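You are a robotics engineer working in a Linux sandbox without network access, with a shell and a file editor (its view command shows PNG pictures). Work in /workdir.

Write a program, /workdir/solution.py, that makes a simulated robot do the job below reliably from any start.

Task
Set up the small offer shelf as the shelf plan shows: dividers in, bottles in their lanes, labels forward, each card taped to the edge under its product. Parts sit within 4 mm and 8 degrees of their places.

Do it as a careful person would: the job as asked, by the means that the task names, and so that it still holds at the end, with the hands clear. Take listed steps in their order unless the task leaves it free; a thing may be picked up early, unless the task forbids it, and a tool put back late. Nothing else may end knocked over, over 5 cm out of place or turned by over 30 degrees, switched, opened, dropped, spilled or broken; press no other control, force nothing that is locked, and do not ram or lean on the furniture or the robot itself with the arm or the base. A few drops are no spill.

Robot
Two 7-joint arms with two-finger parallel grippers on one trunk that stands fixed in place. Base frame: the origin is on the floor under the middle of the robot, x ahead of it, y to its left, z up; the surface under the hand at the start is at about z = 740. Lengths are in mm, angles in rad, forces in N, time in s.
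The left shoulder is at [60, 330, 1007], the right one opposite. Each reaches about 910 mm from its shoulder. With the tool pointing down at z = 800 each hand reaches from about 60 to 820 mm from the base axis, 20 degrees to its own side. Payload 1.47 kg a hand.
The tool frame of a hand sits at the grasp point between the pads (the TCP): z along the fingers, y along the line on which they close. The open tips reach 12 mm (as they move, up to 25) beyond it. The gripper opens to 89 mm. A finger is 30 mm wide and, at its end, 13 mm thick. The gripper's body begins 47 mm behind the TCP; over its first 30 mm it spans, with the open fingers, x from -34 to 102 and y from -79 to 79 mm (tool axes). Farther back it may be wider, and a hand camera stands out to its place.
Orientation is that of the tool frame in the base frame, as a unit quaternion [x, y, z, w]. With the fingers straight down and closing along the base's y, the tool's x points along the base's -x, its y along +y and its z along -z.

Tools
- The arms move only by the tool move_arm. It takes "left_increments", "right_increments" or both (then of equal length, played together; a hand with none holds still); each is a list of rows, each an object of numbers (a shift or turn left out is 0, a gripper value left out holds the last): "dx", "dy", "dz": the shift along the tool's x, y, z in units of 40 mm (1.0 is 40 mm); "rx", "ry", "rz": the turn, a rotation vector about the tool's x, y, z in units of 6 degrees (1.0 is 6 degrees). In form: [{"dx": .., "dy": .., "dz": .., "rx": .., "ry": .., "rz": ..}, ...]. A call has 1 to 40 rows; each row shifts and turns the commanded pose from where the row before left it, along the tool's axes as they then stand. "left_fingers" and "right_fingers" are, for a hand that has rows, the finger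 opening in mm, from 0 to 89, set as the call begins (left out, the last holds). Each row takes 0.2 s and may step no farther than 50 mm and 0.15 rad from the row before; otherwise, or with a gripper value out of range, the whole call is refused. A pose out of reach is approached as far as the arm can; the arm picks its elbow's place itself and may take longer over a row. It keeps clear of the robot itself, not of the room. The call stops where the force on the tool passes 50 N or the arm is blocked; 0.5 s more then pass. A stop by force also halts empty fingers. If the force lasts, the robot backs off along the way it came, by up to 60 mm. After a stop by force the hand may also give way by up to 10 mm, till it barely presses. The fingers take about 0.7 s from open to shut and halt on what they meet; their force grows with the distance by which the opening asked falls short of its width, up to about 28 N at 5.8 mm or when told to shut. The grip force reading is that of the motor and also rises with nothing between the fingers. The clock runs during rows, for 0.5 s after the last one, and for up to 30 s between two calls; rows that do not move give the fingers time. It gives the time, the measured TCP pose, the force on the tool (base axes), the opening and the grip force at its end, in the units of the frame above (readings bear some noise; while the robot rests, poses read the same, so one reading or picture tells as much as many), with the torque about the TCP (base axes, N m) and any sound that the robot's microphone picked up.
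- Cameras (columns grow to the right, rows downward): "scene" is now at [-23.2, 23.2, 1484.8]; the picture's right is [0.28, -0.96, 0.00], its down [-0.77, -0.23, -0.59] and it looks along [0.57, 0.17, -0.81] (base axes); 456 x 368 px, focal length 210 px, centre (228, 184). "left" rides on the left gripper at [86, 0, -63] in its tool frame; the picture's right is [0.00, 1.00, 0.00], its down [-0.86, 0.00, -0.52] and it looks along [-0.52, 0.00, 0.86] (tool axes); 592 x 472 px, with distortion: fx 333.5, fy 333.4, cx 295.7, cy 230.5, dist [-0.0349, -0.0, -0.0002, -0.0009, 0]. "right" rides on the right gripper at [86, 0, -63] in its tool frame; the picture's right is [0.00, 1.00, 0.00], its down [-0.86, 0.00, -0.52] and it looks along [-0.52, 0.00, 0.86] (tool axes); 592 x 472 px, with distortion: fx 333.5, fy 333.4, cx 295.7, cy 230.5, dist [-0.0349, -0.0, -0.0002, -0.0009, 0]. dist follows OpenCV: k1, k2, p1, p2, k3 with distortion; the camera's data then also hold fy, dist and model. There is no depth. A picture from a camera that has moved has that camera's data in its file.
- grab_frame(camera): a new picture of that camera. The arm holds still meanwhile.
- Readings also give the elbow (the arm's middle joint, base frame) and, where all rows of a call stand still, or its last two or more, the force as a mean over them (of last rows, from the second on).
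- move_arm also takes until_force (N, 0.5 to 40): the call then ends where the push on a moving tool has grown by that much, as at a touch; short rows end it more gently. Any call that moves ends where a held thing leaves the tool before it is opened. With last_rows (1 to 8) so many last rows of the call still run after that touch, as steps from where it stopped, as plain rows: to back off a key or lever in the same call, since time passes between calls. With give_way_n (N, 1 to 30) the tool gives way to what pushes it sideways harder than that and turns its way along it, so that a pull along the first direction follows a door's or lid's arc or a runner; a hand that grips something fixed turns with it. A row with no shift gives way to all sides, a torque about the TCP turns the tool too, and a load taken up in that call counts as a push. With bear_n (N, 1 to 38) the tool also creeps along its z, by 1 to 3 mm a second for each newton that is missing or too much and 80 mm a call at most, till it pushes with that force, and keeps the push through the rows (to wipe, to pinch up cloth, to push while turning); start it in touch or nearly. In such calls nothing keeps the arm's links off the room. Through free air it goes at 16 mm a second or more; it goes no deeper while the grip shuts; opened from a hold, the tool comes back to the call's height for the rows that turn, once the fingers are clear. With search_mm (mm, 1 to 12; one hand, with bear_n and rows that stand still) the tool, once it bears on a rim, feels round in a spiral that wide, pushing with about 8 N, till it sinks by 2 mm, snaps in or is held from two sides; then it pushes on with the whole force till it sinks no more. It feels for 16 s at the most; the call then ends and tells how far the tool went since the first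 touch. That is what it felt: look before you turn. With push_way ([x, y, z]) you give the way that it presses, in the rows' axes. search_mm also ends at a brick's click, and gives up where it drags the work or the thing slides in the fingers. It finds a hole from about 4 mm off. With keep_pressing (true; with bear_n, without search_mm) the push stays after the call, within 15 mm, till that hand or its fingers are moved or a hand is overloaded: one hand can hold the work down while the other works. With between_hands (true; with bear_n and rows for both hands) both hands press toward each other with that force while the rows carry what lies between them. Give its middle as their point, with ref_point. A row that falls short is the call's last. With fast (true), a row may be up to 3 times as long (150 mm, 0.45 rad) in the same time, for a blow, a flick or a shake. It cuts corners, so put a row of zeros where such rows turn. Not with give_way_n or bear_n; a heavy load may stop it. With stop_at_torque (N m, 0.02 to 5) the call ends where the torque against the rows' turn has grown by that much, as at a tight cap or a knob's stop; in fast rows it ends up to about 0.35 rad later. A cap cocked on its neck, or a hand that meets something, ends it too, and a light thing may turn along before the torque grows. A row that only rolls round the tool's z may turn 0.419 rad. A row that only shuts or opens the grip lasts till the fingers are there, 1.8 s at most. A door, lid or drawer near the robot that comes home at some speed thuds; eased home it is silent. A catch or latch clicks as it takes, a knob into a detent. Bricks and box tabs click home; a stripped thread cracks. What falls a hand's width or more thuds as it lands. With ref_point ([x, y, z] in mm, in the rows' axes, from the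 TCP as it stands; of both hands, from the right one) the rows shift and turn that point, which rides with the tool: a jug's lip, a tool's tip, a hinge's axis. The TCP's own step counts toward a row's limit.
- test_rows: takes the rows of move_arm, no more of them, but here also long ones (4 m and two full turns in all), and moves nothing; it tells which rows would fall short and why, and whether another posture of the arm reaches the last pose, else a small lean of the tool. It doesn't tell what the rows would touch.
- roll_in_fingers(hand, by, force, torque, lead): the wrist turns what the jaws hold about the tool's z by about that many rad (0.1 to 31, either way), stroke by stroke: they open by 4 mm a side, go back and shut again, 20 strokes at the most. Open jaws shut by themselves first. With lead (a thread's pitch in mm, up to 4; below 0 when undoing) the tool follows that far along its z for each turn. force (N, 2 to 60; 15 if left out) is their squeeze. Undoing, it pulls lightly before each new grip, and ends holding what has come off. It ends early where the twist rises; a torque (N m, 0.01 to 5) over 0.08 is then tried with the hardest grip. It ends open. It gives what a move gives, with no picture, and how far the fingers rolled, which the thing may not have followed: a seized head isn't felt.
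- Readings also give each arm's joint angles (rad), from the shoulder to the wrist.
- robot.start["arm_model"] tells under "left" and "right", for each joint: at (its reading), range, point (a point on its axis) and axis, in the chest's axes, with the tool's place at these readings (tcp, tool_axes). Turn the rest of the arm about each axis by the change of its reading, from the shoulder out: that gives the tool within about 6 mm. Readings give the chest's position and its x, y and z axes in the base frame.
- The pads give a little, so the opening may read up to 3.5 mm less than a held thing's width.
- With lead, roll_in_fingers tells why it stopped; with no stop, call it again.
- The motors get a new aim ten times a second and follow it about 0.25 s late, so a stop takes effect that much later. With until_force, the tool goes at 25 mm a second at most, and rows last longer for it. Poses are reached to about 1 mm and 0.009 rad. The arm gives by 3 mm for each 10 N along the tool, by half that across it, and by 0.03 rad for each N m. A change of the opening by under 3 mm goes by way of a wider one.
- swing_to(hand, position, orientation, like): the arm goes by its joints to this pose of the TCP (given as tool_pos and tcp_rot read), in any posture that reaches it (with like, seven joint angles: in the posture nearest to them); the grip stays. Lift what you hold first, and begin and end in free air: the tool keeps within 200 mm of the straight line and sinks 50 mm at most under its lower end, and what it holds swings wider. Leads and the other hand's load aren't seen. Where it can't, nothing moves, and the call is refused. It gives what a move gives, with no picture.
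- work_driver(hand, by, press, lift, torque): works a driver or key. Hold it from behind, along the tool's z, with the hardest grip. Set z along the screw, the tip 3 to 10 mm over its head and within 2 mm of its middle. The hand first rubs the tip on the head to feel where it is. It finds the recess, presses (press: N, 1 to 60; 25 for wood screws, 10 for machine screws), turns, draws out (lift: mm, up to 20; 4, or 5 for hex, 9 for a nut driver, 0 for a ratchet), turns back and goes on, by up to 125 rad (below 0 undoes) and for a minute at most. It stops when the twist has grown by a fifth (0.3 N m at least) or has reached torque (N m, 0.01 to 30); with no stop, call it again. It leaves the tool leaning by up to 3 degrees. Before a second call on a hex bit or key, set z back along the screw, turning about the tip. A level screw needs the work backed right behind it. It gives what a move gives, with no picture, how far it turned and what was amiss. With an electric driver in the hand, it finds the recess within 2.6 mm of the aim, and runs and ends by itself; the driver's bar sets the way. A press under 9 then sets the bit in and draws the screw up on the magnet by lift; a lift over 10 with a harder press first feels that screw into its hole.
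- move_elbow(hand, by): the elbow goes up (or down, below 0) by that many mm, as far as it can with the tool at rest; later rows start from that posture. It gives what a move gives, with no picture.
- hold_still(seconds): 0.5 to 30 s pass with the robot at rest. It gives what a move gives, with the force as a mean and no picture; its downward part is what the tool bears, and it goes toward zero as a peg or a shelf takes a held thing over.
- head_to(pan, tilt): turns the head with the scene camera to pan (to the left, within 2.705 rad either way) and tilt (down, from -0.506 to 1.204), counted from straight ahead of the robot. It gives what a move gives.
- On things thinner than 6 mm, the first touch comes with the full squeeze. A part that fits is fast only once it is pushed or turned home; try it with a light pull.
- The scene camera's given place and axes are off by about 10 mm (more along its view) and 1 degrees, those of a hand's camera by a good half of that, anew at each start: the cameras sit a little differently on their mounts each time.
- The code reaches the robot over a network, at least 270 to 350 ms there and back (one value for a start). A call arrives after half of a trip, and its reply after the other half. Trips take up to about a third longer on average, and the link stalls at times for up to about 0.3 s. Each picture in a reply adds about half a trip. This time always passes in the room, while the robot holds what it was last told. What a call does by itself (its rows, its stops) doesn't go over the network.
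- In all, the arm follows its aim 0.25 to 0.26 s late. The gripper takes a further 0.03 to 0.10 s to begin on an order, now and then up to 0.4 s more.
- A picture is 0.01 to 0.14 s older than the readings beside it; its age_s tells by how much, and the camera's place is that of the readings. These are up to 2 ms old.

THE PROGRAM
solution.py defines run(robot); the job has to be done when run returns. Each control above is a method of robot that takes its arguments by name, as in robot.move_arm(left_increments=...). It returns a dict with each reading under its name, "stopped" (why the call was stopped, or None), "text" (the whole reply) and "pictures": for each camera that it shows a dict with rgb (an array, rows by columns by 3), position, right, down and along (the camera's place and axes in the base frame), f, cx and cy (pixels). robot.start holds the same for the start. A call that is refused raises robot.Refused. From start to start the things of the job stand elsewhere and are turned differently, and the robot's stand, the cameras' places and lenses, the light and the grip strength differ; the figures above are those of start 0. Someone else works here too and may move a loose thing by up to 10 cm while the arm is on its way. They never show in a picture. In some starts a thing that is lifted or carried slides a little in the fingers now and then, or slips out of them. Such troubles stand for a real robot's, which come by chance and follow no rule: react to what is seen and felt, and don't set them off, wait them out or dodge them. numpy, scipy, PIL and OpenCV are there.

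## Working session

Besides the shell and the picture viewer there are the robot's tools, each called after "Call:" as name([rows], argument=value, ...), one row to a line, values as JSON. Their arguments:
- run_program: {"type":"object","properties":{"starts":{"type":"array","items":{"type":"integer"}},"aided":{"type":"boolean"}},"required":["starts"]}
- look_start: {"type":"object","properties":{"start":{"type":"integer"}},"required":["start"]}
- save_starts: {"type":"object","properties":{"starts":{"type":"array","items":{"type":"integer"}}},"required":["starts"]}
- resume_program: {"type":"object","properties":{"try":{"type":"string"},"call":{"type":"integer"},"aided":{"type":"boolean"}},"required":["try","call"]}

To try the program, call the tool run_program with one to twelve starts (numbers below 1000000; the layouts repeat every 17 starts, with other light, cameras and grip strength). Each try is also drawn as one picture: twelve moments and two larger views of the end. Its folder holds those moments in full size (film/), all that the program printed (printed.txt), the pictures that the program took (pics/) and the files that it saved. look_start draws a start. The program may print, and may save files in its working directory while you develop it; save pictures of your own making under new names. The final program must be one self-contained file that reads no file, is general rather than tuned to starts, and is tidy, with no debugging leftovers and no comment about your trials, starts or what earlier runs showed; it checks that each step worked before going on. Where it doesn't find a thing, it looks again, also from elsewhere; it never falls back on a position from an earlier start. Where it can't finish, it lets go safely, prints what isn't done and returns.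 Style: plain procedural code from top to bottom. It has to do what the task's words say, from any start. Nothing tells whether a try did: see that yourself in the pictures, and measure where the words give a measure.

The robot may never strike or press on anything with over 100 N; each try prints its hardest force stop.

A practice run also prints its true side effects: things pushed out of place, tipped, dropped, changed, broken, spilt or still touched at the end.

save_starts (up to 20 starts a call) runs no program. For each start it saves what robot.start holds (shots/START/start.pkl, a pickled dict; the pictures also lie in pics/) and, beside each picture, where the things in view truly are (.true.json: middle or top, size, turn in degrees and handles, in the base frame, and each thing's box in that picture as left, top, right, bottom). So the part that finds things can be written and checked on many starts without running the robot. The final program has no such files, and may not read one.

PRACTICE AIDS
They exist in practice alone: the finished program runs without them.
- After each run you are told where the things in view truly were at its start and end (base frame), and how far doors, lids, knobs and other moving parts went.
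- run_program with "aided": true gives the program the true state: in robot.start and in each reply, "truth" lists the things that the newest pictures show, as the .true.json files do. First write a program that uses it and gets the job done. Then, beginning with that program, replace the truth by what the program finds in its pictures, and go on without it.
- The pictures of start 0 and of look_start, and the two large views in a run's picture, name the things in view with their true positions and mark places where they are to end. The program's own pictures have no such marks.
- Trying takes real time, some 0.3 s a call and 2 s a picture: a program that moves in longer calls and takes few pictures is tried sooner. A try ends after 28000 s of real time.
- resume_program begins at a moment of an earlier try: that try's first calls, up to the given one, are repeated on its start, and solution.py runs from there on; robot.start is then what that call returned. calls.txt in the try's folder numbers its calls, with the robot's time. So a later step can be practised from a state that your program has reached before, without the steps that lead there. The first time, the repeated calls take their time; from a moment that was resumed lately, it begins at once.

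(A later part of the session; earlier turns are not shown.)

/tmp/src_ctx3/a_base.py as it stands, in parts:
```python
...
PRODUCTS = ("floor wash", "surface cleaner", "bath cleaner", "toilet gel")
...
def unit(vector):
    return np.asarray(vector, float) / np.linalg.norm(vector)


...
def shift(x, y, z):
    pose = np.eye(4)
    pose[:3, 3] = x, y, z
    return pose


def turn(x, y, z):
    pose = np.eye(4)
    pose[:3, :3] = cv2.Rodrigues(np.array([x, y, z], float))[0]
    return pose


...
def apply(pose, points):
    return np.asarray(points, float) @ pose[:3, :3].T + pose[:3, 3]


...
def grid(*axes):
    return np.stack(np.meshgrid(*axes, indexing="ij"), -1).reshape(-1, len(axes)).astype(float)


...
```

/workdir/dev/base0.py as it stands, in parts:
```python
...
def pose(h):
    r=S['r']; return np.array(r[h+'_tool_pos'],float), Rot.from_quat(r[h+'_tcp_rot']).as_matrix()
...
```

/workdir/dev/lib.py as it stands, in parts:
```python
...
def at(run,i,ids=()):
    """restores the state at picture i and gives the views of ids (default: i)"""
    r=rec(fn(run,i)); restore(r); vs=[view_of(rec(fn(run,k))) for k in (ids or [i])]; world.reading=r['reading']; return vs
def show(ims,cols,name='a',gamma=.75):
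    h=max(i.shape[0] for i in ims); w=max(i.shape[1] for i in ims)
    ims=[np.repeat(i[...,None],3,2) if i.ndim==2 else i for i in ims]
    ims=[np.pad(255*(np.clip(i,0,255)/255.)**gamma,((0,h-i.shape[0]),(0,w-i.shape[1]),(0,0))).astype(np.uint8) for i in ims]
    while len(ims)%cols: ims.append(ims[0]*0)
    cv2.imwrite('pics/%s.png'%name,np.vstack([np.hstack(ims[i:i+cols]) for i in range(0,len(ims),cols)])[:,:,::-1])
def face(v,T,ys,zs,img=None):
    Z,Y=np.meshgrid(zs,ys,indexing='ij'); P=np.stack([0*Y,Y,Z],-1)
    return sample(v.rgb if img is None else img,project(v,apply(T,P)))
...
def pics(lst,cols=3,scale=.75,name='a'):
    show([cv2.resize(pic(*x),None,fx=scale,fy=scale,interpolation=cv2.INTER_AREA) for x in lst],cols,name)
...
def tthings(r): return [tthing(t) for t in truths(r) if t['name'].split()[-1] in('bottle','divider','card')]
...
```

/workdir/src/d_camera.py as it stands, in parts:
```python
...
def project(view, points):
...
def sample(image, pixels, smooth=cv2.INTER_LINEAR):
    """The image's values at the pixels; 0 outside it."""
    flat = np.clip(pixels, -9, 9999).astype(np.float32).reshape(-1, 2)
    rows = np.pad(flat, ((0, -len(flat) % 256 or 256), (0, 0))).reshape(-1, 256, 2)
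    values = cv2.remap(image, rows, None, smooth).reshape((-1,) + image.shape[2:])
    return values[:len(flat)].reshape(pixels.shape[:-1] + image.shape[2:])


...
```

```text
truly, at the end (base frame, mm): shelf divider middle [497.0, 158.0, 860.0], turned 90.0 degrees; shelf divider middle [498.0, 50.0, 860.0], turned -90.0 degrees; shelf divider middle [498.0, -58.0, 860.0], turned 90.0 degrees; shelf divider middle [498.0, -166.0, 860.0], turned 90.0 degrees; shelf divider middle [499.0, -274.0, 860.0], turned 90.0 degrees; small floor wash bottle middle [498.0, 104.0, 921.0], turned -90.0 degrees; small floor wash bottle middle [542.0, 103.0, 921.0], turned -90.0 degrees; small surface cleaner bottle middle [498.0, -4.0, 921.0], turned -91.0 degrees; small surface cleaner bottle middle [541.0, -4.0, 921.0], turned -91.0 degrees; small bath cleaner bottle middle [498.0, -113.0, 921.0], turned -90.0 degrees; small bath cleaner bottle middle [544.0, -112.0, 921.0], turned -89.0 degrees; small toilet gel bottle middle [543.0, -220.0, 921.0], turned -91.0 degrees; small toilet gel bottle middle [498.0, -218.0, 921.0], turned -90.0 degrees; floor wash card middle [420.0, -221.0, 818.0], turned -90.0 degrees; surface cleaner card middle [419.0, 104.0, 819.0], turned -90.0 degrees; bath cleaner card middle [269.0, -236.0, 778.0], turned -90.0 degrees
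r 0.90 [-0. -1. -7.] [ 1.  0. -0.]
  v69 load toilet gel bottle 0.81 [-2. -0. -5.] [-0.  1. -2.]
  v70 load toilet gel bottle 0.77 [-3.  0. -3.] [-0.  1. -5.]
  v71 load toilet gel bottle 0.75 [ 0.  1. -4.] [ 0. -0.  0.]
  v72 load toilet gel bottle 0.78 [ 0.  0. -4.] [ 0. -0.  0.]
640 s c251 v72: the bottle does not come to stand in its place
  v73 load toilet gel bottle 0.77 [-2.  0. -4.] [-0.  1. -2.]
  v74 load toilet gel bottle 0.75 [ 1.  1. -4.] [ 0. -0.  0.]
  v75 load toilet gel bottle 0.77 [ 1.  1. -4.] [ 0. -0.  2.]
  v76 load toilet gel bottle 0.71 [-0.  1. -4.] [ 0.  0. -0.]
669 s c270 v76: the bottle does not come to stand in its place
  v77 load toilet gel bottle 0.79 [-2.  0. -4.] [-0.  1. -1.]
  v78 load toilet gel bottle 0.79 [-2. -0. -4.] [-0.  1. -2.]
  v79 load toilet gel bottle 0.80 [-2.  0. -4.] [-0.  1. -2.]
  v80 load toilet gel bottle 0.82 [-2.  0. -4.] [-0.  1. -2.]
705 s c292 v80: the bottle does not come to stand in its place
  v81 load toilet gel bottle 0.80 [-3. -0. -4.] [-0.  1. -1.]
  v82 load toilet gel bottle 0.85 [-2. -1. -4.] [-0.  1. -2.]
  v83 load toilet gel bottle 0.82 [-2. -0. -4.] [-0.  1. -2.]
  v84 load toilet gel bottle 0.82 [-2. -0. -4.] [-0.  1. -2.]
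739 s c315 v84: the bottle does not come to stand in its place
  v85 load toilet gel bottle 0.82 [-2. -0. -4.] [-0.  1. -2.]
  v86 load toilet gel bottle 0.84 [-2. -1. -4.] [-0.  1. -2.]
  v87 load toilet gel bottle 0.86 [-3. -1. -4.] [-0.  1. -2.]
  v88 load toilet gel bottle 0.85 [-3. -1. -4.] [-0.  1. -2.]
771 s c336 v88: the bottle does not come to stand in its place
773 s c337 v88: no place is found for the toilet gel bottle
  v91 locate toilet gel bottle ([465.0, -6.0, 921.0], 0)
  v104 load bath cleaner bottle 0.86 [-0.  1. -3.] [ 0.  0. -5.]
1449 s c627 v155: the bath cleaner card is not where it was
  v158 locate bath cleaner card no
  v161 locate bath cleaner card no
  v164 locate bath cleaner card no
  v167 locate bath cleaner card no
  v170 locate bath cleaner card no
  v173 locate bath cleaner card no
  v176 locate bath cleaner card no
  v179 locate bath cleaner card no
  v186 locate bath cleaner card no
  v189 locate bath cleaner card no
  v192 locate bath cleaner card no
  v195 locate bath cleaner card no
  v198 locate bath cleaner card no
  v201 locate bath cleaner card no
  v204 locate bath cleaner card no
  v207 locate bath cleaner card no
Not done, out of place: bath cleaner card
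[dev] real 3361 s, cpu 249 s, calls 756, pictures 207, clock 1833

start 6: the program ran to its end; ended at 1597 s after 655 calls; force stops 0; side effects: none; picture: runs/021_start6/film.png
truly, at the start (base frame, mm): shelf divider middle [470.0, -372.0, 775.0], turned 17.0 degrees; shelf divider middle [518.0, -357.0, 775.0], turned 17.0 degrees; shelf divider middle [566.0, -343.0, 775.0], turned 17.0 degrees; shelf divider middle [614.0, -328.0, 775.0], turned 17.0 degrees; shelf divider middle [661.0, -313.0, 775.0], turned 17.0 degrees; small floor wash bottle middle [451.0, -108.0, 816.0], turned -91.0 degrees; small floor wash bottle middle [791.0, 323.0, 816.0], turned 40.0 degrees; small surface cleaner bottle middle [326.0, 389.0, 816.0], turned 67.0 degrees; small surface cleaner bottle middle [652.0, 54.0, 816.0], turned 14.0 degrees; small bath cleaner bottle middle [654.0, 346.0, 816.0], turned -110.0 degrees; small bath cleaner bottle middle [429.0, 170.0, 816.0], turned 153.0 degrees; small toilet gel bottle middle [419.0, 291.0, 816.0], turned 139.0 degrees; small toilet gel bottle middle [499.0, 322.0, 816.0], turned -112.0 degrees; floor wash card middle [338.0, -118.0, 778.0], turned -89.0 degrees; surface cleaner card middle [335.0, 106.0, 778.0], turned -89.0 degrees; bath cleaner card middle [339.0, -230.0, 778.0], turned -89.0 degrees
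truly, at the end (base frame, mm): shelf divider middle [550.0, -8.0, 860.0], turned -90.0 degrees; shelf divider middle [549.0, 100.0, 860.0], turned 90.0 degrees; shelf divider middle [548.0, 208.0, 860.0], turned 90.0 degrees; shelf divider middle [550.0, -116.0, 860.0], turned 90.0 degrees; shelf divider middle [549.0, -224.0, 860.0], turned 90.0 degrees; small floor wash bottle middle [590.0, 153.0, 921.0], turned -90.0 degrees; small floor wash bottle middle [546.0, 153.0, 921.0], turned -90.0 degrees; small surface cleaner bottle middle [548.0, 47.0, 921.0], turned -90.0 degrees; small surface cleaner bottle middle [593.0, 45.0, 921.0], turned -91.0 degrees; small bath cleaner bottle middle [549.0, -61.0, 921.0], turned -90.0 degrees; small bath cleaner bottle middle [590.0, -62.0, 921.0], turned -90.0 degrees; small toilet gel bottle middle [591.0, -170.0, 921.0], turned -90.0 degrees; small toilet gel bottle middle [548.0, -170.0, 921.0], turned -90.0 degrees; floor wash card middle [469.0, 153.0, 819.0], turned -90.0 degrees; surface cleaner card middle [469.0, 46.0, 818.0], turned -90.0 degrees; bath cleaner card middle [470.0, -61.0, 820.0], turned -90.0 degrees
  v61 load surface cleaner bottle 0.68 [ 4.  5. -0.] [ 2. -2.  0.]
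575 s c208 v63: the bottle does not come to stand in its place
  v64 load surface cleaner bottle 0.85 [-4. -5.  0.] [-2.  2. -5.]
  v65 load surface cleaner bottle 0.75 [ 2. -0.  0.] [ 0. -1. -4.]
  v67 load surface cleaner bottle 0.71 [ 3.  3. -1.] [ 1. -1. -2.]
610 s c228 v67: the bottle does not come to stand in its place
  v68 load surface cleaner bottle 0.85 [-4. -3.  0.] [-1.  2.  3.]
  v112 load floor wash bottle 0.54 [-5.  6. -0.] [3. 2. 0.]
The shelf is set up.
[dev] real 3064 s, cpu 195 s, calls 655, pictures 161, clock 1597

start 7: the program did not end by itself; ended at 221 s after 50 calls; force stops 0; side effects: offer fin4 is still touched; picture: runs/021_start7/film.png
truly, at the start (base frame, mm): shelf divider middle [495.0, -382.0, 775.0], turned -11.0 degrees; shelf divider middle [544.0, -391.0, 775.0], turned -11.0 degrees; shelf divider middle [593.0, -401.0, 775.0], turned -11.0 degrees; shelf divider middle [642.0, -411.0, 775.0], turned -11.0 degrees; shelf divider middle [691.0, -420.0, 775.0], turned -11.0 degrees; small floor wash bottle middle [466.0, 37.0, 816.0], turned 112.0 degrees; small floor wash bottle middle [590.0, 255.0, 816.0], turned 31.0 degrees; small surface cleaner bottle middle [479.0, 340.0, 816.0], turned -50.0 degrees; small surface cleaner bottle middle [709.0, -21.0, 816.0], turned -36.0 degrees; small bath cleaner bottle middle [820.0, 235.0, 816.0], turned 81.0 degrees; small bath cleaner bottle middle [441.0, 258.0, 816.0], turned -101.0 degrees; small toilet gel bottle middle [366.0, 229.0, 816.0], turned -122.0 degrees; small toilet gel bottle middle [484.0, 120.0, 816.0], turned 91.0 degrees; floor wash card middle [388.0, -171.0, 778.0], turned -93.0 degrees; surface cleaner card middle [400.0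, 53.0, 778.0], turned -93.0 degrees; bath cleaner card middle [382.0, -283.0, 778.0], turned -93.0 degrees
truly, at the end (base frame, mm): shelf divider middle [495.0, -382.0, 775.0], turned -11.0 degrees; shelf divider middle [544.0, -391.0, 775.0], turned -11.0 degrees; shelf divider middle [593.0, -401.0, 775.0], turned -11.0 degrees; shelf divider middle [642.0, -411.0, 775.0], turned -11.0 degrees; shelf divider middle [692.0, -420.0, 776.0], turned -11.0 degrees; small floor wash bottle middle [466.0, 37.0, 816.0], turned 112.0 degrees; small floor wash bottle middle [590.0, 255.0, 816.0], turned 31.0 degrees; small surface cleaner bottle middle [479.0, 340.0, 816.0], turned -50.0 degrees; small surface cleaner bottle middle [709.0, -21.0, 816.0], turned -36.0 degrees; small bath cleaner bottle middle [820.0, 235.0, 816.0], turned 81.0 degrees; small bath cleaner bottle middle [441.0, 258.0, 816.0], turned -101.0 degrees; small toilet gel bottle middle [366.0, 229.0, 816.0], turned -122.0 degrees; small toilet gel bottle middle [484.0, 120.0, 816.0], turned 91.0 degrees; floor wash card middle [388.0, -171.0, 778.0], turned -93.0 degrees; surface cleaner card middle [400.0, 53.0, 778.0], turned -93.0 degrees; bath cleaner card middle [382.0, -283.0, 778.0], turned -93.0 degrees

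start 8: the program ran to its end; ended at 1505 s after 505 calls; force stops 0; side effects: none; picture: runs/021_start8/film.png
truly, at the start (base frame, mm): shelf divider middle [490.0, -492.0, 775.0], turned -3.0 degrees; shelf divider middle [540.0, -495.0, 775.0], turned -3.0 degrees; shelf divider middle [590.0, -498.0, 775.0], turned -3.0 degrees; shelf divider middle [640.0, -501.0, 775.0], turned -3.0 degrees; shelf divider middle [690.0, -504.0, 775.0], turned -3.0 degrees; small floor wash bottle middle [577.0, 263.0, 816.0], turned -180.0 degrees; small floor wash bottle middle [600.0, 194.0, 816.0], turned 87.0 degrees; small surface cleaner bottle middle [721.0, 300.0, 816.0], turned 26.0 degrees; small surface cleaner bottle middle [402.0, 251.0, 816.0], turned -80.0 degrees; small bath cleaner bottle middle [845.0, 171.0, 816.0], turned -166.0 degrees; small bath cleaner bottle middle [698.0, 72.0, 817.0], turned -25.0 degrees; small toilet gel bottle middle [461.0, 116.0, 816.0], turned 158.0 degrees; small toilet gel bottle middle [694.0, 220.0, 816.0], turned -85.0 degrees; floor wash card middle [471.0, -223.0, 778.0], turned -98.0 degrees; surface cleaner card middle [502.0, -1.0, 778.0], turned -98.0 degrees; bath cleaner card middle [456.0, -334.0, 778.0], turned -98.0 degrees
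truly, at the end (base frame, mm): shelf divider middle [601.0, -108.0, 860.0], turned -90.0 degrees; shelf divider middle [600.0, -219.0, 860.0], turned -90.0 degrees; shelf divider middle [600.0, 0.0, 860.0], turned 90.0 degrees; shelf divider middle [598.0, -324.0, 860.0], turned -90.0 degrees; shelf divider middle [598.0, 108.0, 860.0], turned -90.0 degrees; small floor wash bottle middle [642.0, 54.0, 921.0], turned -90.0 degrees; small floor wash bottle middle [596.0, 54.0, 921.0], turned -89.0 degrees; small surface cleaner bottle middle [597.0, -54.0, 921.0], turned -89.0 degrees; small surface cleaner bottle middle [643.0, -54.0, 921.0], turned -90.0 degrees; small bath cleaner bottle middle [597.0, -162.0, 921.0], turned -90.0 degrees; small bath cleaner bottle middle [642.0, -163.0, 921.0], turned -89.0 degrees; small toilet gel bottle middle [641.0, -271.0, 921.0], turned -91.0 degrees; small toilet gel bottle middle [597.0, -270.0, 921.0], turned -96.0 degrees; floor wash card middle [470.0, -224.0, 778.0], turned -98.0 degrees; surface cleaner card middle [500.0, -2.0, 778.0], turned -98.0 degrees; bath cleaner card middle [455.0, -335.0, 778.0], turned -98.0 degrees
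  v28 load divider 0.77 [ 0.  1. -5.] [1. 0. 0.]
  v44 load divider 0.82 [ -0.   1. -20.] [-0.  0.  0.]
  v52 load divider 0.83 [-0. -1. -4.] [-0. -0.  0.]
495 s c185 v58: a move was stopped: stopped in row 7 (left hand): the held thing left the tool; the commanded pose is now the 
  v61 locate bath cleaner bottle ([700.0, 76.0, 816.0], 0)
  v64 load bath cleaner bottle 0.82 [ 29. -60.   0.] [-24. -12.   0.]
  v65 load bath cleaner bottle 0.43 [  2. -18.  -1.] [-8. -2. -1.]
  v66 load bath cleaner bottle 0.40 [  0. -10.  -2.] [-5. -1.  3.]
  v67 load bath cleaner bottle 0.42 [  1. -11.  -2.] [-5. -1.  3.]
609 s c225 v67: the bottle does not come to stand in its place
  v68 load bath cleaner bottle 0.43 [  3. -19.  -1.] [-8. -2. -1.]
  v69 load bath cleaner bottle 0.43 [  3. -18.  -1.] [-8. -2. -1.]
  v70 load bath cleaner bottle 0.51 [  5. -25.   2.] [-10.  -2.   1.]
648 s c244 v71: the bottle does not come to stand in its place
  v72 load bath cleaner bottle 0.77 [ 3. -8.  1.] [-3. -1.  1.]
  v88 load toilet gel bottle 0.76 [ 1.  3. -2.] [ 1. -0. -5.]
  v89 load toilet gel bottle 0.71 [ 4.  0. -0.] [-0. -2.  1.]
  v94 load bath cleaner bottle 0.75 [-0. -5.  1.] [-2.  0. -1.]
  v98 load surface cleaner bottle 0.74 [-0. -0. -1.] [-0.  0.  4.]
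1140 s c439 v117: no way is found to move the surface cleaner card
1265 s c484 v128: the left hand finds no free way
1286 s c486 v128: the left hand finds no free way
1305 s c488 v128: the left hand finds no free way
1323 s c490 v128: the left hand finds no free way
1340 s c492 v128: the left hand finds no free way
1355 s c494 v128: the left hand finds no free way
1365 s c496 v128: the left hand finds no free way
1397 s c498 v128: the left hand finds no free way
1430 s c500 v128: the left hand finds no free way
1463 s c502 v128: the left hand finds no free way
Not done, out of place: floor wash card, surface cleaner card, bath cleaner card
[dev] real 3174 s, cpu 598 s, calls 505, pictures 128, clock 1505

start 9: the program ran to its end; ended at 1378 s after 544 calls; force stops 0; side effects: none; picture: runs/021_start9/film.png
truly, at the start (base frame, mm): shelf divider middle [375.0, -354.0, 775.0], turned -13.0 degrees; shelf divider middle [423.0, -365.0, 775.0], turned -13.0 degrees; shelf divider middle [472.0, -376.0, 775.0], turned -13.0 degrees; shelf divider middle [521.0, -387.0, 775.0], turned -13.0 degrees; shelf divider middle [570.0, -399.0, 775.0], turned -13.0 degrees; small floor wash bottle middle [611.0, 116.0, 816.0], turned -55.0 degrees; small floor wash bottle middle [502.0, 329.0, 816.0], turned 158.0 degrees; small surface cleaner bottle middle [578.0, 359.0, 816.0], turned -77.0 degrees; small surface cleaner bottle middle [396.0, 90.0, 816.0], turned -123.0 degrees; small bath cleaner bottle middle [685.0, 260.0, 816.0], turned 11.0 degrees; small bath cleaner bottle middle [319.0, 390.0, 816.0], turned -142.0 degrees; small toilet gel bottle middle [401.0, 331.0, 816.0], turned -155.0 degrees; small toilet gel bottle middle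 [362.0, 220.0, 816.0], turned -161.0 degrees; floor wash card middle [265.0, 29.0, 778.0], turned -91.0 degrees; surface cleaner card middle [269.0, 253.0, 778.0], turned -91.0 degrees; bath cleaner card middle [263.0, -83.0, 778.0], turned -91.0 degrees
truly, at the end (base frame, mm): shelf divider middle [500.0, -116.0, 860.0], turned -90.0 degrees; shelf divider middle [498.0, -224.0, 860.0], turned -90.0 degrees; shelf divider middle [499.0, -8.0, 860.0], turned 90.0 degrees; shelf divider middle [498.0, 100.0, 860.0], turned -90.0 degrees; shelf divider middle [500.0, 208.0, 860.0], turned 90.0 degrees; small floor wash bottle middle [541.0, 153.0, 921.0], turned -89.0 degrees; small floor wash bottle middle [498.0, 153.0, 921.0], turned -90.0 degrees; small surface cleaner bottle middle [496.0, 45.0, 921.0], turned -90.0 degrees; small surface cleaner bottle middle [543.0, 46.0, 921.0], turned -90.0 degrees; small bath cleaner bottle middle [498.0, -64.0, 921.0], turned -90.0 degrees; small bath cleaner bottle middle [542.0, -62.0, 921.0], turned -89.0 degrees; small toilet gel bottle middle [496.0, -172.0, 921.0], turned -89.0 degrees; small toilet gel bottle middle [543.0, -172.0, 921.0], turned -89.0 degrees; floor wash card middle [420.0, -63.0, 819.0], turned -90.0 degrees; surface cleaner card middle [419.0, 154.0, 819.0], turned -90.0 degrees; bath cleaner card middle [419.0, 47.0, 820.0], turned -90.0 degrees
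  v54 load divider 0.83 [ 0. -0. -7.] [0. 0. 0.]
  v80 load bath cleaner bottle 0.80 [ 2. -2. -0.] [-1. -1.  6.]
  v95 load floor wash bottle 0.73 [ 9.  1. -1.] [ 1. -4. -5.]
The shelf is set up.
[dev] real 2679 s, cpu 191 s, calls 544, pictures 144, clock 1378

start 10: the program did not end by itself; ended at 562 s after 157 calls; force stops 0; side effects: none; picture: runs/021_start10/film.png
truly, at the start (base frame, mm): shelf divider middle [368.0, -472.0, 775.0], turned -22.0 degrees; shelf divider middle [414.0, -491.0, 775.0], turned -22.0 degrees; shelf divider middle [460.0, -510.0, 775.0], turned -22.0 degrees; shelf divider middle [507.0, -528.0, 775.0], turned -22.0 degrees; shelf divider middle [553.0, -547.0, 775.0], turned -22.0 degrees; small floor wash bottle middle [356.0, 236.0, 816.0], turned 76.0 degrees; small floor wash bottle middle [542.0, 258.0, 816.0], turned -162.0 degrees; small surface cleaner bottle middle [667.0, 58.0, 816.0], turned -72.0 degrees; small surface cleaner bottle middle [581.0, 164.0, 816.0], turned -107.0 degrees; small bath cleaner bottle middle [772.0, 232.0, 816.0], turned -139.0 degrees; small bath cleaner bottle middle [482.0, 174.0, 816.0], turned -70.0 degrees; small toilet gel bottle middle [360.0, 130.0, 816.0], turned -179.0 degrees; small toilet gel bottle middle [408.0, -40.0, 816.0], turned 114.0 degrees; floor wash card middle [323.0, -221.0, 778.0], turned -92.0 degrees; surface cleaner card middle [332.0, 3.0, 778.0], turned -92.0 degrees; bath cleaner card middle [319.0, -333.0, 778.0], turned -92.0 degrees
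truly, at the end (base frame, mm): shelf divider middle [369.0, -473.0, 775.0], turned -22.0 degrees; shelf divider middle [415.0, -492.0, 775.0], turned -22.0 degrees; shelf divider middle [550.0, 58.0, 860.0], turned 90.0 degrees; shelf divider middle [508.0, -529.0, 775.0], turned -22.0 degrees; shelf divider middle [556.0, -548.0, 776.0], turned -22.0 degrees; small floor wash bottle middle [356.0, 236.0, 816.0], turned 76.0 degrees; small floor wash bottle middle [542.0, 258.0, 816.0], turned -162.0 degrees; small surface cleaner bottle middle [667.0, 58.0, 816.0], turned -72.0 degrees; small surface cleaner bottle middle [581.0, 164.0, 816.0], turned -107.0 degrees; small bath cleaner bottle middle [772.0, 232.0, 816.0], turned -139.0 degrees; small bath cleaner bottle middle [482.0, 174.0, 816.0], turned -70.0 degrees; small toilet gel bottle middle [360.0, 130.0, 816.0], turned -179.0 degrees; small toilet gel bottle middle [408.0, -40.0, 816.0], turned 114.0 degrees; floor wash card middle [323.0, -221.0, 778.0], turned -92.0 degrees; surface cleaner card middle [332.0, 3.0, 778.0], turned -92.0 degrees; bath cleaner card middle [319.0, -333.0, 778.0], turned -92.0 degrees
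  v13 locate toilet gel bottle no
  v16 locate surface cleaner card no
  v16 locate bath cleaner card no
  v16 locate toilet gel card no
  v19 locate toilet gel bottle ([361.0, 131.0, 816.0], 0)
  v19 locate surface cleaner card no
  v19 locate bath cleaner card no
  v19 locate toilet gel card no
  v22 locate surface cleaner card no
  v22 locate bath cleaner card no
  v22 locate toilet gel card no
  v25 locate surface cleaner card no
  v25 locate bath cleaner card no
  v25 locate toilet gel card no
  v28 locate surface cleaner card no
  v28 locate bath cleaner card no
  v28 locate toilet gel card no
  v31 locate surface cleaner card no
  v31 locate bath cleaner card no
  v31 locate toilet gel card ([328.0, -108.0, 778.0], 3)
  v34 locate surface cleaner card no
  v34 locate bath cleaner card no
  v37 locate surface cleaner card no
  v37 locate bath cleaner card no
  v40 locate surface cleaner card no
  v40 locate bath cleaner card no
  v51 locate surface cleaner card no
  v51 locate bath cleaner card no
  v54 locate surface cleaner card no
  v54 locate bath cleaner card no
  v57 locate surface cleaner card no
  v57 locate bath cleaner card no
  v60 locate surface cleaner card no

start 11: the program ran to its end; ended at 1922 s after 690 calls; force stops 0; side effects: none; picture: runs/021_start11/film.png
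truly, at the start (base frame, mm): shelf divider middle [469.0, -191.0, 775.0], turned -34.0 degrees; shelf divider middle [510.0, -219.0, 775.0], turned -34.0 degrees; shelf divider middle [552.0, -247.0, 775.0], turned -34.0 degrees; shelf divider middle [594.0, -274.0, 775.0], turned -34.0 degrees; shelf divider middle [635.0, -302.0, 775.0], turned -34.0 degrees; small floor wash bottle middle [625.0, 90.0, 816.0], turned -123.0 degrees; small floor wash bottle middle [583.0, 383.0, 816.0], turned 178.0 degrees; small surface cleaner bottle middle [285.0, 446.0, 816.0], turned 103.0 degrees; small surface cleaner bottle middle [404.0, 464.0, 816.0], turned 48.0 degrees; small bath cleaner bottle middle [380.0, 376.0, 816.0], turned 162.0 degrees; small bath cleaner bottle middle [377.0, 253.0, 816.0], turned 119.0 degrees; small toilet gel bottle middle [510.0, 421.0, 816.0], turned -105.0 degrees; small toilet gel bottle middle [629.0, 449.0, 816.0], turned -138.0 degrees; floor wash card middle [305.0, -77.0, 778.0], turned -94.0 degrees; surface cleaner card middle [319.0, 146.0, 778.0], turned -94.0 degrees; bath cleaner card middle [298.0, -189.0, 778.0], turned -94.0 degrees
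truly, at the end (base frame, mm): shelf divider middle [467.0, -190.0, 775.0], turned -34.0 degrees; shelf divider middle [508.0, -218.0, 775.0], turned -34.0 degrees; shelf divider middle [498.0, -124.0, 860.0], turned -90.0 degrees; shelf divider middle [500.0, -16.0, 860.0], turned -90.0 degrees; shelf divider middle [499.0, 92.0, 860.0], turned -90.0 degrees; small floor wash bottle middle [542.0, 253.0, 921.0], turned -91.0 degrees; small floor wash bottle middle [499.0, 253.0, 921.0], turned -90.0 degrees; small surface cleaner bottle middle [540.0, 147.0, 921.0], turned -88.0 degrees; small surface cleaner bottle middle [498.0, 145.0, 921.0], turned -90.0 degrees; small bath cleaner bottle middle [498.0, 38.0, 921.0], turned -91.0 degrees; small bath cleaner bottle middle [542.0, 36.0, 921.0], turned -90.0 degrees; small toilet gel bottle middle [543.0, -71.0, 921.0], turned -90.0 degrees; small toilet gel bottle middle [498.0, -70.0, 921.0], turned -91.0 degrees; floor wash card middle [420.0, 254.0, 819.0], turned -90.0 degrees; surface cleaner card middle [420.0, 146.0, 819.0], turned -90.0 degrees; bath cleaner card middle [420.0, 38.0, 819.0], turned -90.0 degrees
anged by as much as was asked; the 
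  v20 locate divider ([468.0, -191.0, 776.0], 0)
281 s c68 v21: a move was stopped: stopped in row 10 (left hand): the force on the tool changed by as much as was asked; the 
  v24 locate divider ([468.0, -191.0, 776.0], 0)
331 s c82 v25: a move was stopped: stopped in row 10 (left hand): the force on the tool changed by as much as was asked; the 
  v28 locate divider ([468.0, -191.0, 776.0], 0)
381 s c96 v29: a move was stopped: stopped in row 10 (left hand): the force on the tool changed by as much as was asked; the 
  v32 locate divider ([468.0, -191.0, 776.0], 0)
434 s c111 v33: a move was stopped: stopped in row 10 (left hand): the force on the tool changed by as much as was asked; the 
  v36 locate divider ([468.0, -191.0, 776.0], 0)
486 s c126 v37: a move was stopped: stopped in row 10 (left hand): the force on the tool changed by as much as was asked; the 
  v40 locate divider ([468.0, -191.0, 775.0], 0)
538 s c141 v41: a move was stopped: stopped in row 10 (left hand): the force on the tool changed by as much as was asked; the 
  v44 locate divider ([468.0, -191.0, 776.0], 0)
590 s c156 v45: a move was stopped: stopped in row 10 (left hand): the force on the tool changed by as much as was asked; the 
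  v48 locate divider ([468.0, -191.0, 776.0], 0)
642 s c171 v49: a move was stopped: stopped in row 10 (left hand): the force on the tool changed by as much as was asked; the 
  v52 locate divider ([468.0, -191.0, 776.0], 0)
700 s c185 v53: a move was stopped: stopped in row 10 (left hand): the force on the tool changed by as much as was asked; the 
  v56 locate divider ([468.0, -191.0, 775.0], 0)
752 s c200 v57: a move was stopped: stopped in row 10 (left hand): the force on the tool changed by as much as was asked; the 
  v60 locate divider ([468.0, -191.0, 776.0], 0)
804 s c215 v61: a move was stopped: stopped in row 10 (left hand): the force on the tool changed by as much as was asked; the 
  v64 locate divider ([468.0, -191.0, 775.0], 0)
1083 s c335 v97: a move was stopped: stopped in row 7 (left hand): the held thing left the tool; the commanded pose is now the 
  v100 locate toilet gel bottle ([492.0, -69.0, 920.0], 0)
  v108 load toilet gel bottle 0.85 [-5.  0. -2.] [ 0.  2. -1.]
  v109 load toilet gel bottle 0.78 [9. 0. 0.] [ 0. -4. -3.]
  v120 load bath cleaner bottle 0.76 [ 6. -3.  0.] [-1. -2.  2.]
Not done, out of place: divider, divider
[dev] real 3226 s, cpu 278 s, calls 690, pictures 184, clock 1922

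start 12: the program ran to its end; ended at 1630 s after 702 calls; force stops 0; side effects: none; picture: runs/021_start12/film.png
truly, at the start (base frame, mm): shelf divider middle [372.0, -362.0, 775.0], turned 8.0 degrees; shelf divider middle [421.0, -355.0, 775.0], turned 8.0 degrees; shelf divider middle [471.0, -348.0, 775.0], turned 8.0 degrees; shelf divider middle [520.0, -341.0, 775.0], turned 8.0 degrees; shelf divider middle [570.0, -334.0, 775.0], turned 8.0 degrees; small floor wash bottle middle [395.0, 113.0, 816.0], turned -91.0 degrees; small floor wash bottle middle [639.0, -14.0, 816.0], turned -166.0 degrees; small surface cleaner bottle middle [670.0, 266.0, 816.0], turned -129.0 degrees; small surface cleaner bottle middle [493.0, 271.0, 816.0], turned 13.0 degrees; small bath cleaner bottle middle [313.0, 296.0, 816.0], turned 138.0 degrees; small bath cleaner bottle middle [311.0, 412.0, 816.0], turned 141.0 degrees; small toilet gel bottle middle [603.0, 374.0, 816.0], turned 106.0 degrees; small toilet gel bottle middle [436.0, 375.0, 816.0], turned -28.0 degrees; floor wash card middle [325.0, -74.0, 778.0], turned -93.0 degrees; surface cleaner card middle [337.0, 150.0, 778.0], turned -93.0 degrees; bath cleaner card middle [319.0, -185.0, 778.0], turned -93.0 degrees
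truly, at the end (base frame, mm): shelf divider middle [366.0, -363.0, 776.0], turned 8.0 degrees; shelf divider middle [498.0, 100.0, 860.0], turned -90.0 degrees; shelf divider middle [498.0, -224.0, 860.0], turned 90.0 degrees; shelf divider middle [498.0, -116.0, 860.0], turned 90.0 degrees; shelf divider middle [498.0, -8.0, 860.0], turned 90.0 degrees; small floor wash bottle middle [497.0, 154.0, 921.0], turned -90.0 degrees; small floor wash bottle middle [540.0, 153.0, 921.0], turned -90.0 degrees; small surface cleaner bottle middle [497.0, 45.0, 921.0], turned -90.0 degrees; small surface cleaner bottle middle [541.0, 48.0, 921.0], turned -90.0 degrees; small bath cleaner bottle middle [497.0, -62.0, 921.0], turned -90.0 degrees; small bath cleaner bottle middle [541.0, -65.0, 921.0], turned -90.0 degrees; small toilet gel bottle middle [496.0, -172.0, 921.0], turned -90.0 degrees; small toilet gel bottle middle [541.0, -172.0, 921.0], turned -90.0 degrees; floor wash card middle [419.0, 154.0, 819.0], turned -90.0 degrees; surface cleaner card middle [419.0, 45.0, 820.0], turned -90.0 degrees; bath cleaner card middle [420.0, -63.0, 819.0], turned -90.0 degrees
206 s c50 v17: a move was stopped: stopped in row 2 (right hand): the force on the tool changed by as much as was asked; the 
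  v20 locate divider ([568.0, -334.0, 775.0], 0)
236 s c64 v21: a move was stopped: stopped in row 2 (right hand): the force on the tool changed by as much as was asked; the 
  v24 locate divider ([568.0, -334.0, 775.0], 0)
265 s c77 v25: a move was stopped: stopped in row 2 (right hand): the force on the tool changed by as much as was asked; the 
  v28 locate divider ([568.0, -334.0, 775.0], 0)
294 s c90 v29: a move was stopped: stopped in row 3 (right hand): the force on the tool changed by as much as was asked; the 
  v32 locate divider ([568.0, -334.0, 775.0], 0)
325 s c105 v33: a move was stopped: stopped in row 3 (right hand): the force on the tool changed by as much as was asked; the 
  v36 locate divider ([568.0, -334.0, 775.0], 0)
354 s c118 v37: a move was stopped: stopped in row 3 (right hand): the force on the tool changed by as much as was asked; the 
  v40 locate divider ([568.0, -334.0, 775.0], 0)
701 s c280 v83: the bottle does not come to stand in its place
732 s c299 v87: the bottle does not come to stand in its place
  v127 load floor wash bottle 0.70 [ 9. -0.  0.] [-0. -4. -4.]
Not done, out of place: divider
[dev] real 3083 s, cpu 224 s, calls 702, pictures 176, clock 1630

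start 13: the program ran to its end; ended at 1588 s after 610 calls; force stops 0; side effects: none; picture: runs/021_start13/film.png
truly, at the start (base frame, mm): shelf divider middle [294.0, -216.0, 775.0], turned -32.0 degrees; shelf divider middle [336.0, -242.0, 775.0], turned -32.0 degrees; shelf divider middle [379.0, -269.0, 775.0], turned -32.0 degrees; shelf divider middle [421.0, -295.0, 775.0], turned -32.0 degrees; shelf divider middle [464.0, -322.0, 775.0], turned -32.0 degrees; small floor wash bottle middle [589.0, 208.0, 817.0], turned 98.0 degrees; small floor wash bottle middle [661.0, 444.0, 816.0], turned -141.0 degrees; small surface cleaner bottle middle [340.0, 369.0, 816.0], turned 94.0 degrees; small surface cleaner bottle middle [559.0, 412.0, 816.0], turned -91.0 degrees; small bath cleaner bottle middle [385.0, 211.0, 816.0], turned 176.0 degrees; small bath cleaner bottle middle [439.0, 418.0, 816.0], turned 40.0 degrees; small toilet gel bottle middle [270.0, 368.0, 816.0], turned 134.0 degrees; small toilet gel bottle middle [675.0, 287.0, 816.0], turned -162.0 degrees; floor wash card middle [287.0, 32.0, 778.0], turned -89.0 degrees; surface cleaner card middle [281.0, 256.0, 778.0], turned -89.0 degrees; bath cleaner card middle [289.0, -80.0, 778.0], turned -89.0 degrees
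truly, at the end (base frame, mm): shelf divider middle [499.0, 308.0, 860.0], turned 90.0 degrees; shelf divider middle [499.0, 200.0, 860.0], turned 90.0 degrees; shelf divider middle [398.0, -209.0, 757.0], turned 107.0 degrees; shelf divider middle [498.0, 92.0, 860.0], turned -90.0 degrees; shelf divider middle [499.0, -16.0, 860.0], turned -90.0 degrees; small floor wash bottle middle [589.0, 208.0, 817.0], turned 98.0 degrees; small floor wash bottle middle [541.0, 253.0, 921.0], turned -91.0 degrees; small surface cleaner bottle middle [542.0, 145.0, 921.0], turned -90.0 degrees; small surface cleaner bottle middle [496.0, 144.0, 921.0], turned -90.0 degrees; small bath cleaner bottle middle [541.0, 39.0, 921.0], turned -90.0 degrees; small bath cleaner bottle middle [497.0, 37.0, 921.0], turned -90.0 degrees; small toilet gel bottle middle [496.0, -72.0, 921.0], turned -89.0 degrees; small toilet gel bottle middle [540.0, -71.0, 921.0], turned -90.0 degrees; floor wash card middle [420.0, 253.0, 821.0], turned -90.0 degrees; surface cleaner card middle [420.0, 146.0, 820.0], turned -90.0 degrees; bath cleaner card middle [420.0, 37.0, 820.0], turned -90.0 degrees
237 s c56 v17: a move was stopped: stopped in row 11 (left hand): the held thing left the tool; the commanded pose is now the
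  v20 locate divider ([395.0, -213.0, 757.0], 101)
  v20 locate divider ([333.0, -241.0, 775.0], 9)
509 s c174 v54: no way is found to move the divider
516 s c177 v55: no way is found to move the divider
519 s c179 v56: no way is found to move the divider
527 s c181 v57: no way is found to move the divider
534 s c184 v58: no way is found to move the divider
538 s c186 v59: no way is found to move the divider
612 s c210 v65: no way is found to move the floor wash bottle
640 s c221 v67: the toilet gel bottle is not between the fingers
  v70 locate toilet gel bottle ([271.0, 367.0, 816.0], 0)
  v73 load toilet gel bottle 0.78 [ 5. -0. -2.] [ 0. -2. -1.]
865 s c311 v88: a move was stopped: stopped in row 7 (left hand): the held thing left the tool; the commanded pose is now the 
  v91 locate surface cleaner bottle ([346.0, 365.0, 816.0], 0)
  v102 load surface cleaner bottle 0.75 [-2. -3. -0.] [-1.  0.  6.]
1090 s c396 v109: no way is found to move the floor wash bottle
1094 s c398 v110: no way is found to move the floor wash bottle
1098 s c400 v111: no way is found to move the floor wash bottle
1101 s c402 v112: no way is found to move the floor wash bottle
1105 s c404 v113: no way is found to move the floor wash bottle
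1108 s c406 v114: no way is found to move the floor wash bottle
Not done, out of place: divider, floor wash bottle
[dev] real 2922 s, cpu 223 s, calls 610, pictures 162, clock 1588
```

```bash
cd /workdir; tail -3 runs/021_start7/calls.txt | cut -c1-200; tail -3 runs/021_start7/printed.txt; tail -3 runs/021_start10/calls.txt | cut -c1-200; tail -2 runs/021_start10/moves.txt | cut -c1-200; ls -la runs/021_start7 | tail -4; dmesg 2>/dev/null | grep -i -E "kill|oom" | tail; free -m
cat > /tmp/t.py <<'EOF'
exec(open('/workdir/dev/lib.py').read())
L=[]
for run in ('021_start2','021_start9','021_start5'):
    n=len(glob.glob('runs/%s/v*.pkl'%run)); L+=[(run,15),(run,n-3),(run,n-1)]
pics(L)
EOF
python3 /tmp/t.py
```

```text
48 205.8 s move_arm
49 215.5 s move_arm
50 220.6 s move_arm
155 558.8 s swing_to
156 561.5 s move_arm
157 561.9 s grab_frame
## v60 review toilet gel card 0.29 [0 4 0] [0 4 0] d [ 0.59 -0.56  0.  ] [-0.   -0.01  1.63] mid [ 328.91 -108.72  778.08]
## locate v60 surface cleaner card None False
-rw-r--r--  1 agent agent  399466 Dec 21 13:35 v014.pkl
-rw-r--r--  1 agent agent  398283 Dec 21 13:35 v015.pkl
-rw-r--r--  1 agent agent  363826 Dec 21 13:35 v016.pkl
-rw-r--r--  1 agent agent  331910 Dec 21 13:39 v017.pkl
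               total        used        free      shared  buff/cache   available
Mem:            3991         354        3177          13         689        3636
Swap:              0           0           0
```

View /workdir/pics/a.png

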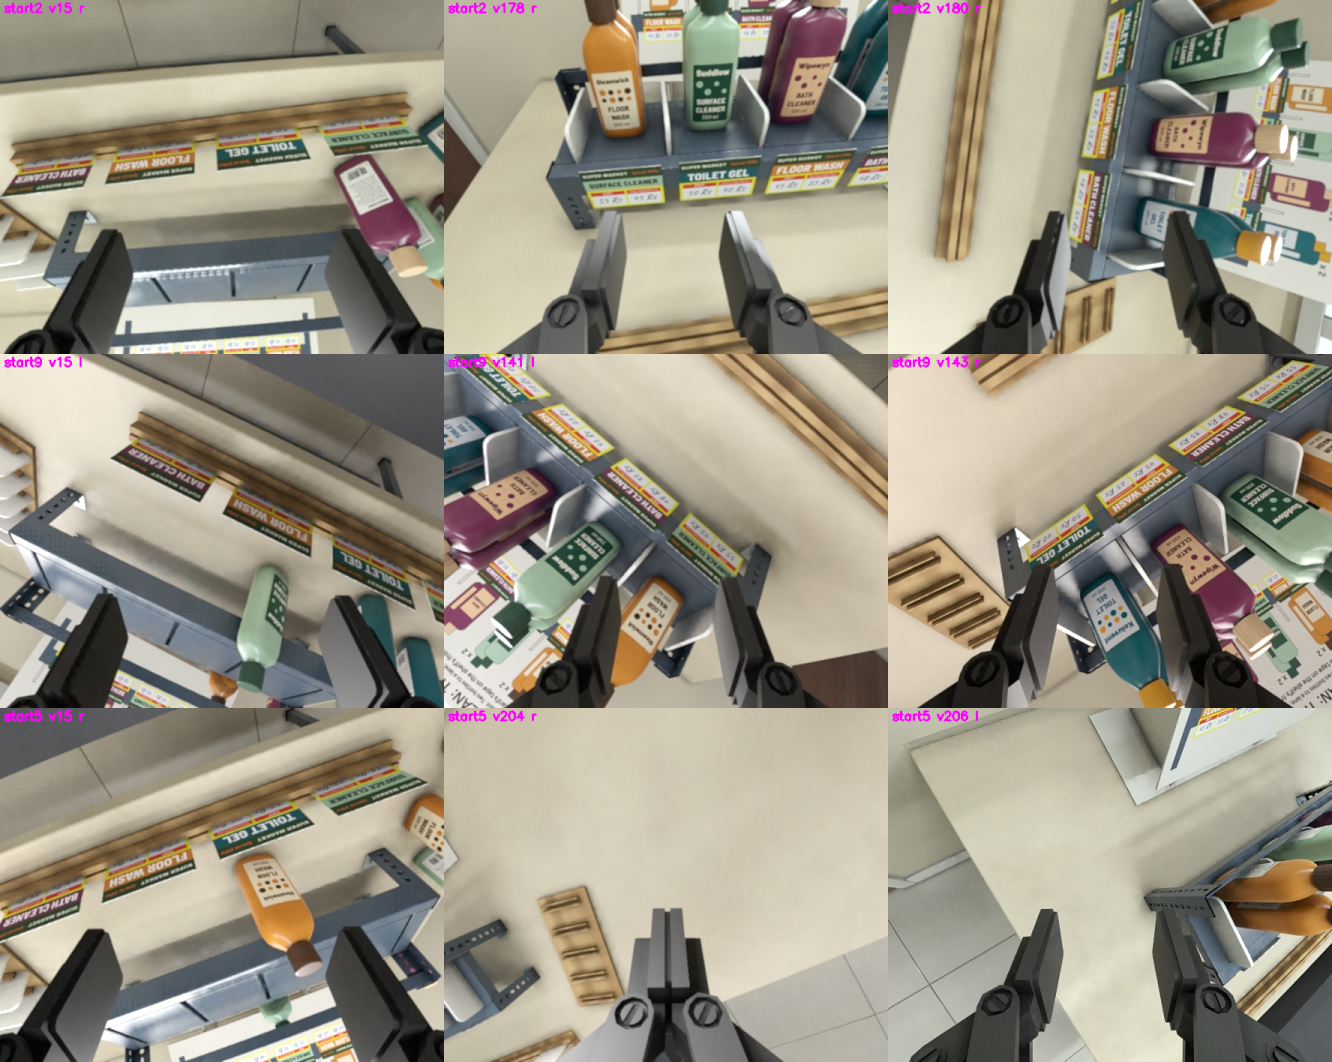

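```bash
cd /workdir; cat > /tmp/t.py <<'EOF'
exec(open('/workdir/dev/lib.py').read())
ims=[]
for run in sorted(d[5:] for d in glob.glob('runs/02[01]_*')):
    vs=at(run,16,(14,15,16)); tr={}
    for v in vs:
        for t in tthings(v.rec):
            if t.kind=='card': tr[t.product]=t
    if 'floor wash' in tr and 'bath cleaner' in tr:
        t=SimpleNamespace(kind='card',product='toilet gel',pose=tr['floor wash'].pose@shift(0,111.5,0)); tr['toilet gel']=t
    row=[];s=run[4:]
    for p in PRODUCTS:
        if p not in tr: row.append(np.zeros((50,110,3))); continue
        t=tr[p]; T=t.pose@shift(0,0,-32)@turn(0,-.04,0)@shift(0,0,32)
        def q(v):
            P=apply(T,grid((0,),range(-44,45,8),(-17,-30))); w=unit(v.eye-T[:3,3]); return (sample(v.clear,project(v,P))>0).mean()*(-w@T[:3,0])
        v=max(vs,key=q); im=face(v,T,np.arange(55,-55,-1.),np.arange(5,-45,-1.)); row.append(im)
        c=np.median(im[22:35,12:98].reshape(-1,3),0); h=cv2.cvtColor(c[None,None].astype(np.float32),cv2.COLOR_RGB2HSV)[0,0]
        s+=' | %.2f h%3.0f s%.2f v%3.0f'%(q(v),*h)
    print(s); ims.append(cv2.resize(np.hstack(row).astype(np.float32),None,fx=1.5,fy=1.5))
show(ims,2)
EOF
python3 /tmp/t.py
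```

```text
start17 | 0.68 h 25 s0.44 v119 | 0.54 h117 s0.18 v 88 | 0.67 h349 s0.22 v 78 | 0.66 h180 s0.27 v 49
start18 | 0.69 h 30 s0.42 v116 | 0.71 h114 s0.22 v 82 | 0.60 h341 s0.23 v 86 | 0.70 h170 s0.15 v 77
start10 | 0.30 h 31 s0.37 v153 | 0.44 h117 s0.22 v 92 | 0.25 h 13 s0.23 v112 | 0.37 h150 s0.11 v106
start11 | 0.74 h 30 s0.38 v136 | 0.71 h102 s0.23 v 96 | 0.66 h352 s0.23 v 99 | 0.73 h172 s0.33 v 58
start12 | 0.78 h 28 s0.36 v128 | 0.79 h116 s0.22 v 82 | 0.77 h348 s0.20 v 90 | 0.78 h176 s0.26 v 63
start13 | 0.70 h 30 s0.51 v 97 | 0.60 h105 s0.23 v 70 | 0.69 h357 s0.20 v 81 | 0.70 h175 s0.40 v 33
start2 | 0.66 h 28 s0.30 v162 | 0.67 h113 s0.19 v103 | 0.55 h348 s0.14 v121 | 0.69 h176 s0.14 v105
start3 | 0.64 h 28 s0.32 v131 | 0.54 h117 s0.20 v106 | 0.64 h348 s0.15 v107 | 0.63 h170 s0.19 v 69
start4 | 0.73 h 29 s0.40 v147 | 0.74 h117 s0.21 v105 | 0.72 h346 s0.27 v 96 | 0.73 h178 s0.34 v 77
start5 | 0.61 h 28 s0.30 v152 | 0.64 h121 s0.21 v 89 | 0.55 h343 s0.17 v107 | 0.62 h187 s0.17 v104
start6 | 0.72 h 29 s0.35 v121 | 0.68 h120 s0.20 v102 | 0.67 h345 s0.19 v 82 | 0.69 h175 s0.22 v 65
start7 | 0.70 h 27 s0.39 v119 | 0.73 h123 s0.21 v 90 | 0.66 h355 s0.23 v 87 | 0.72 h161 s0.26 v 57
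start8 | 0.80 h 30 s0.30 v155 | 0.85 h118 s0.19 v110 | 0.80 h349 s0.16 v112 | 0.83 h177 s0.16 v112
start9 | 0.65 h 28 s0.36 v101 | 0.58 h123 s0.22 v 81 | 0.63 h358 s0.17 v 90 | 0.67 h179 s0.17 v 64
```

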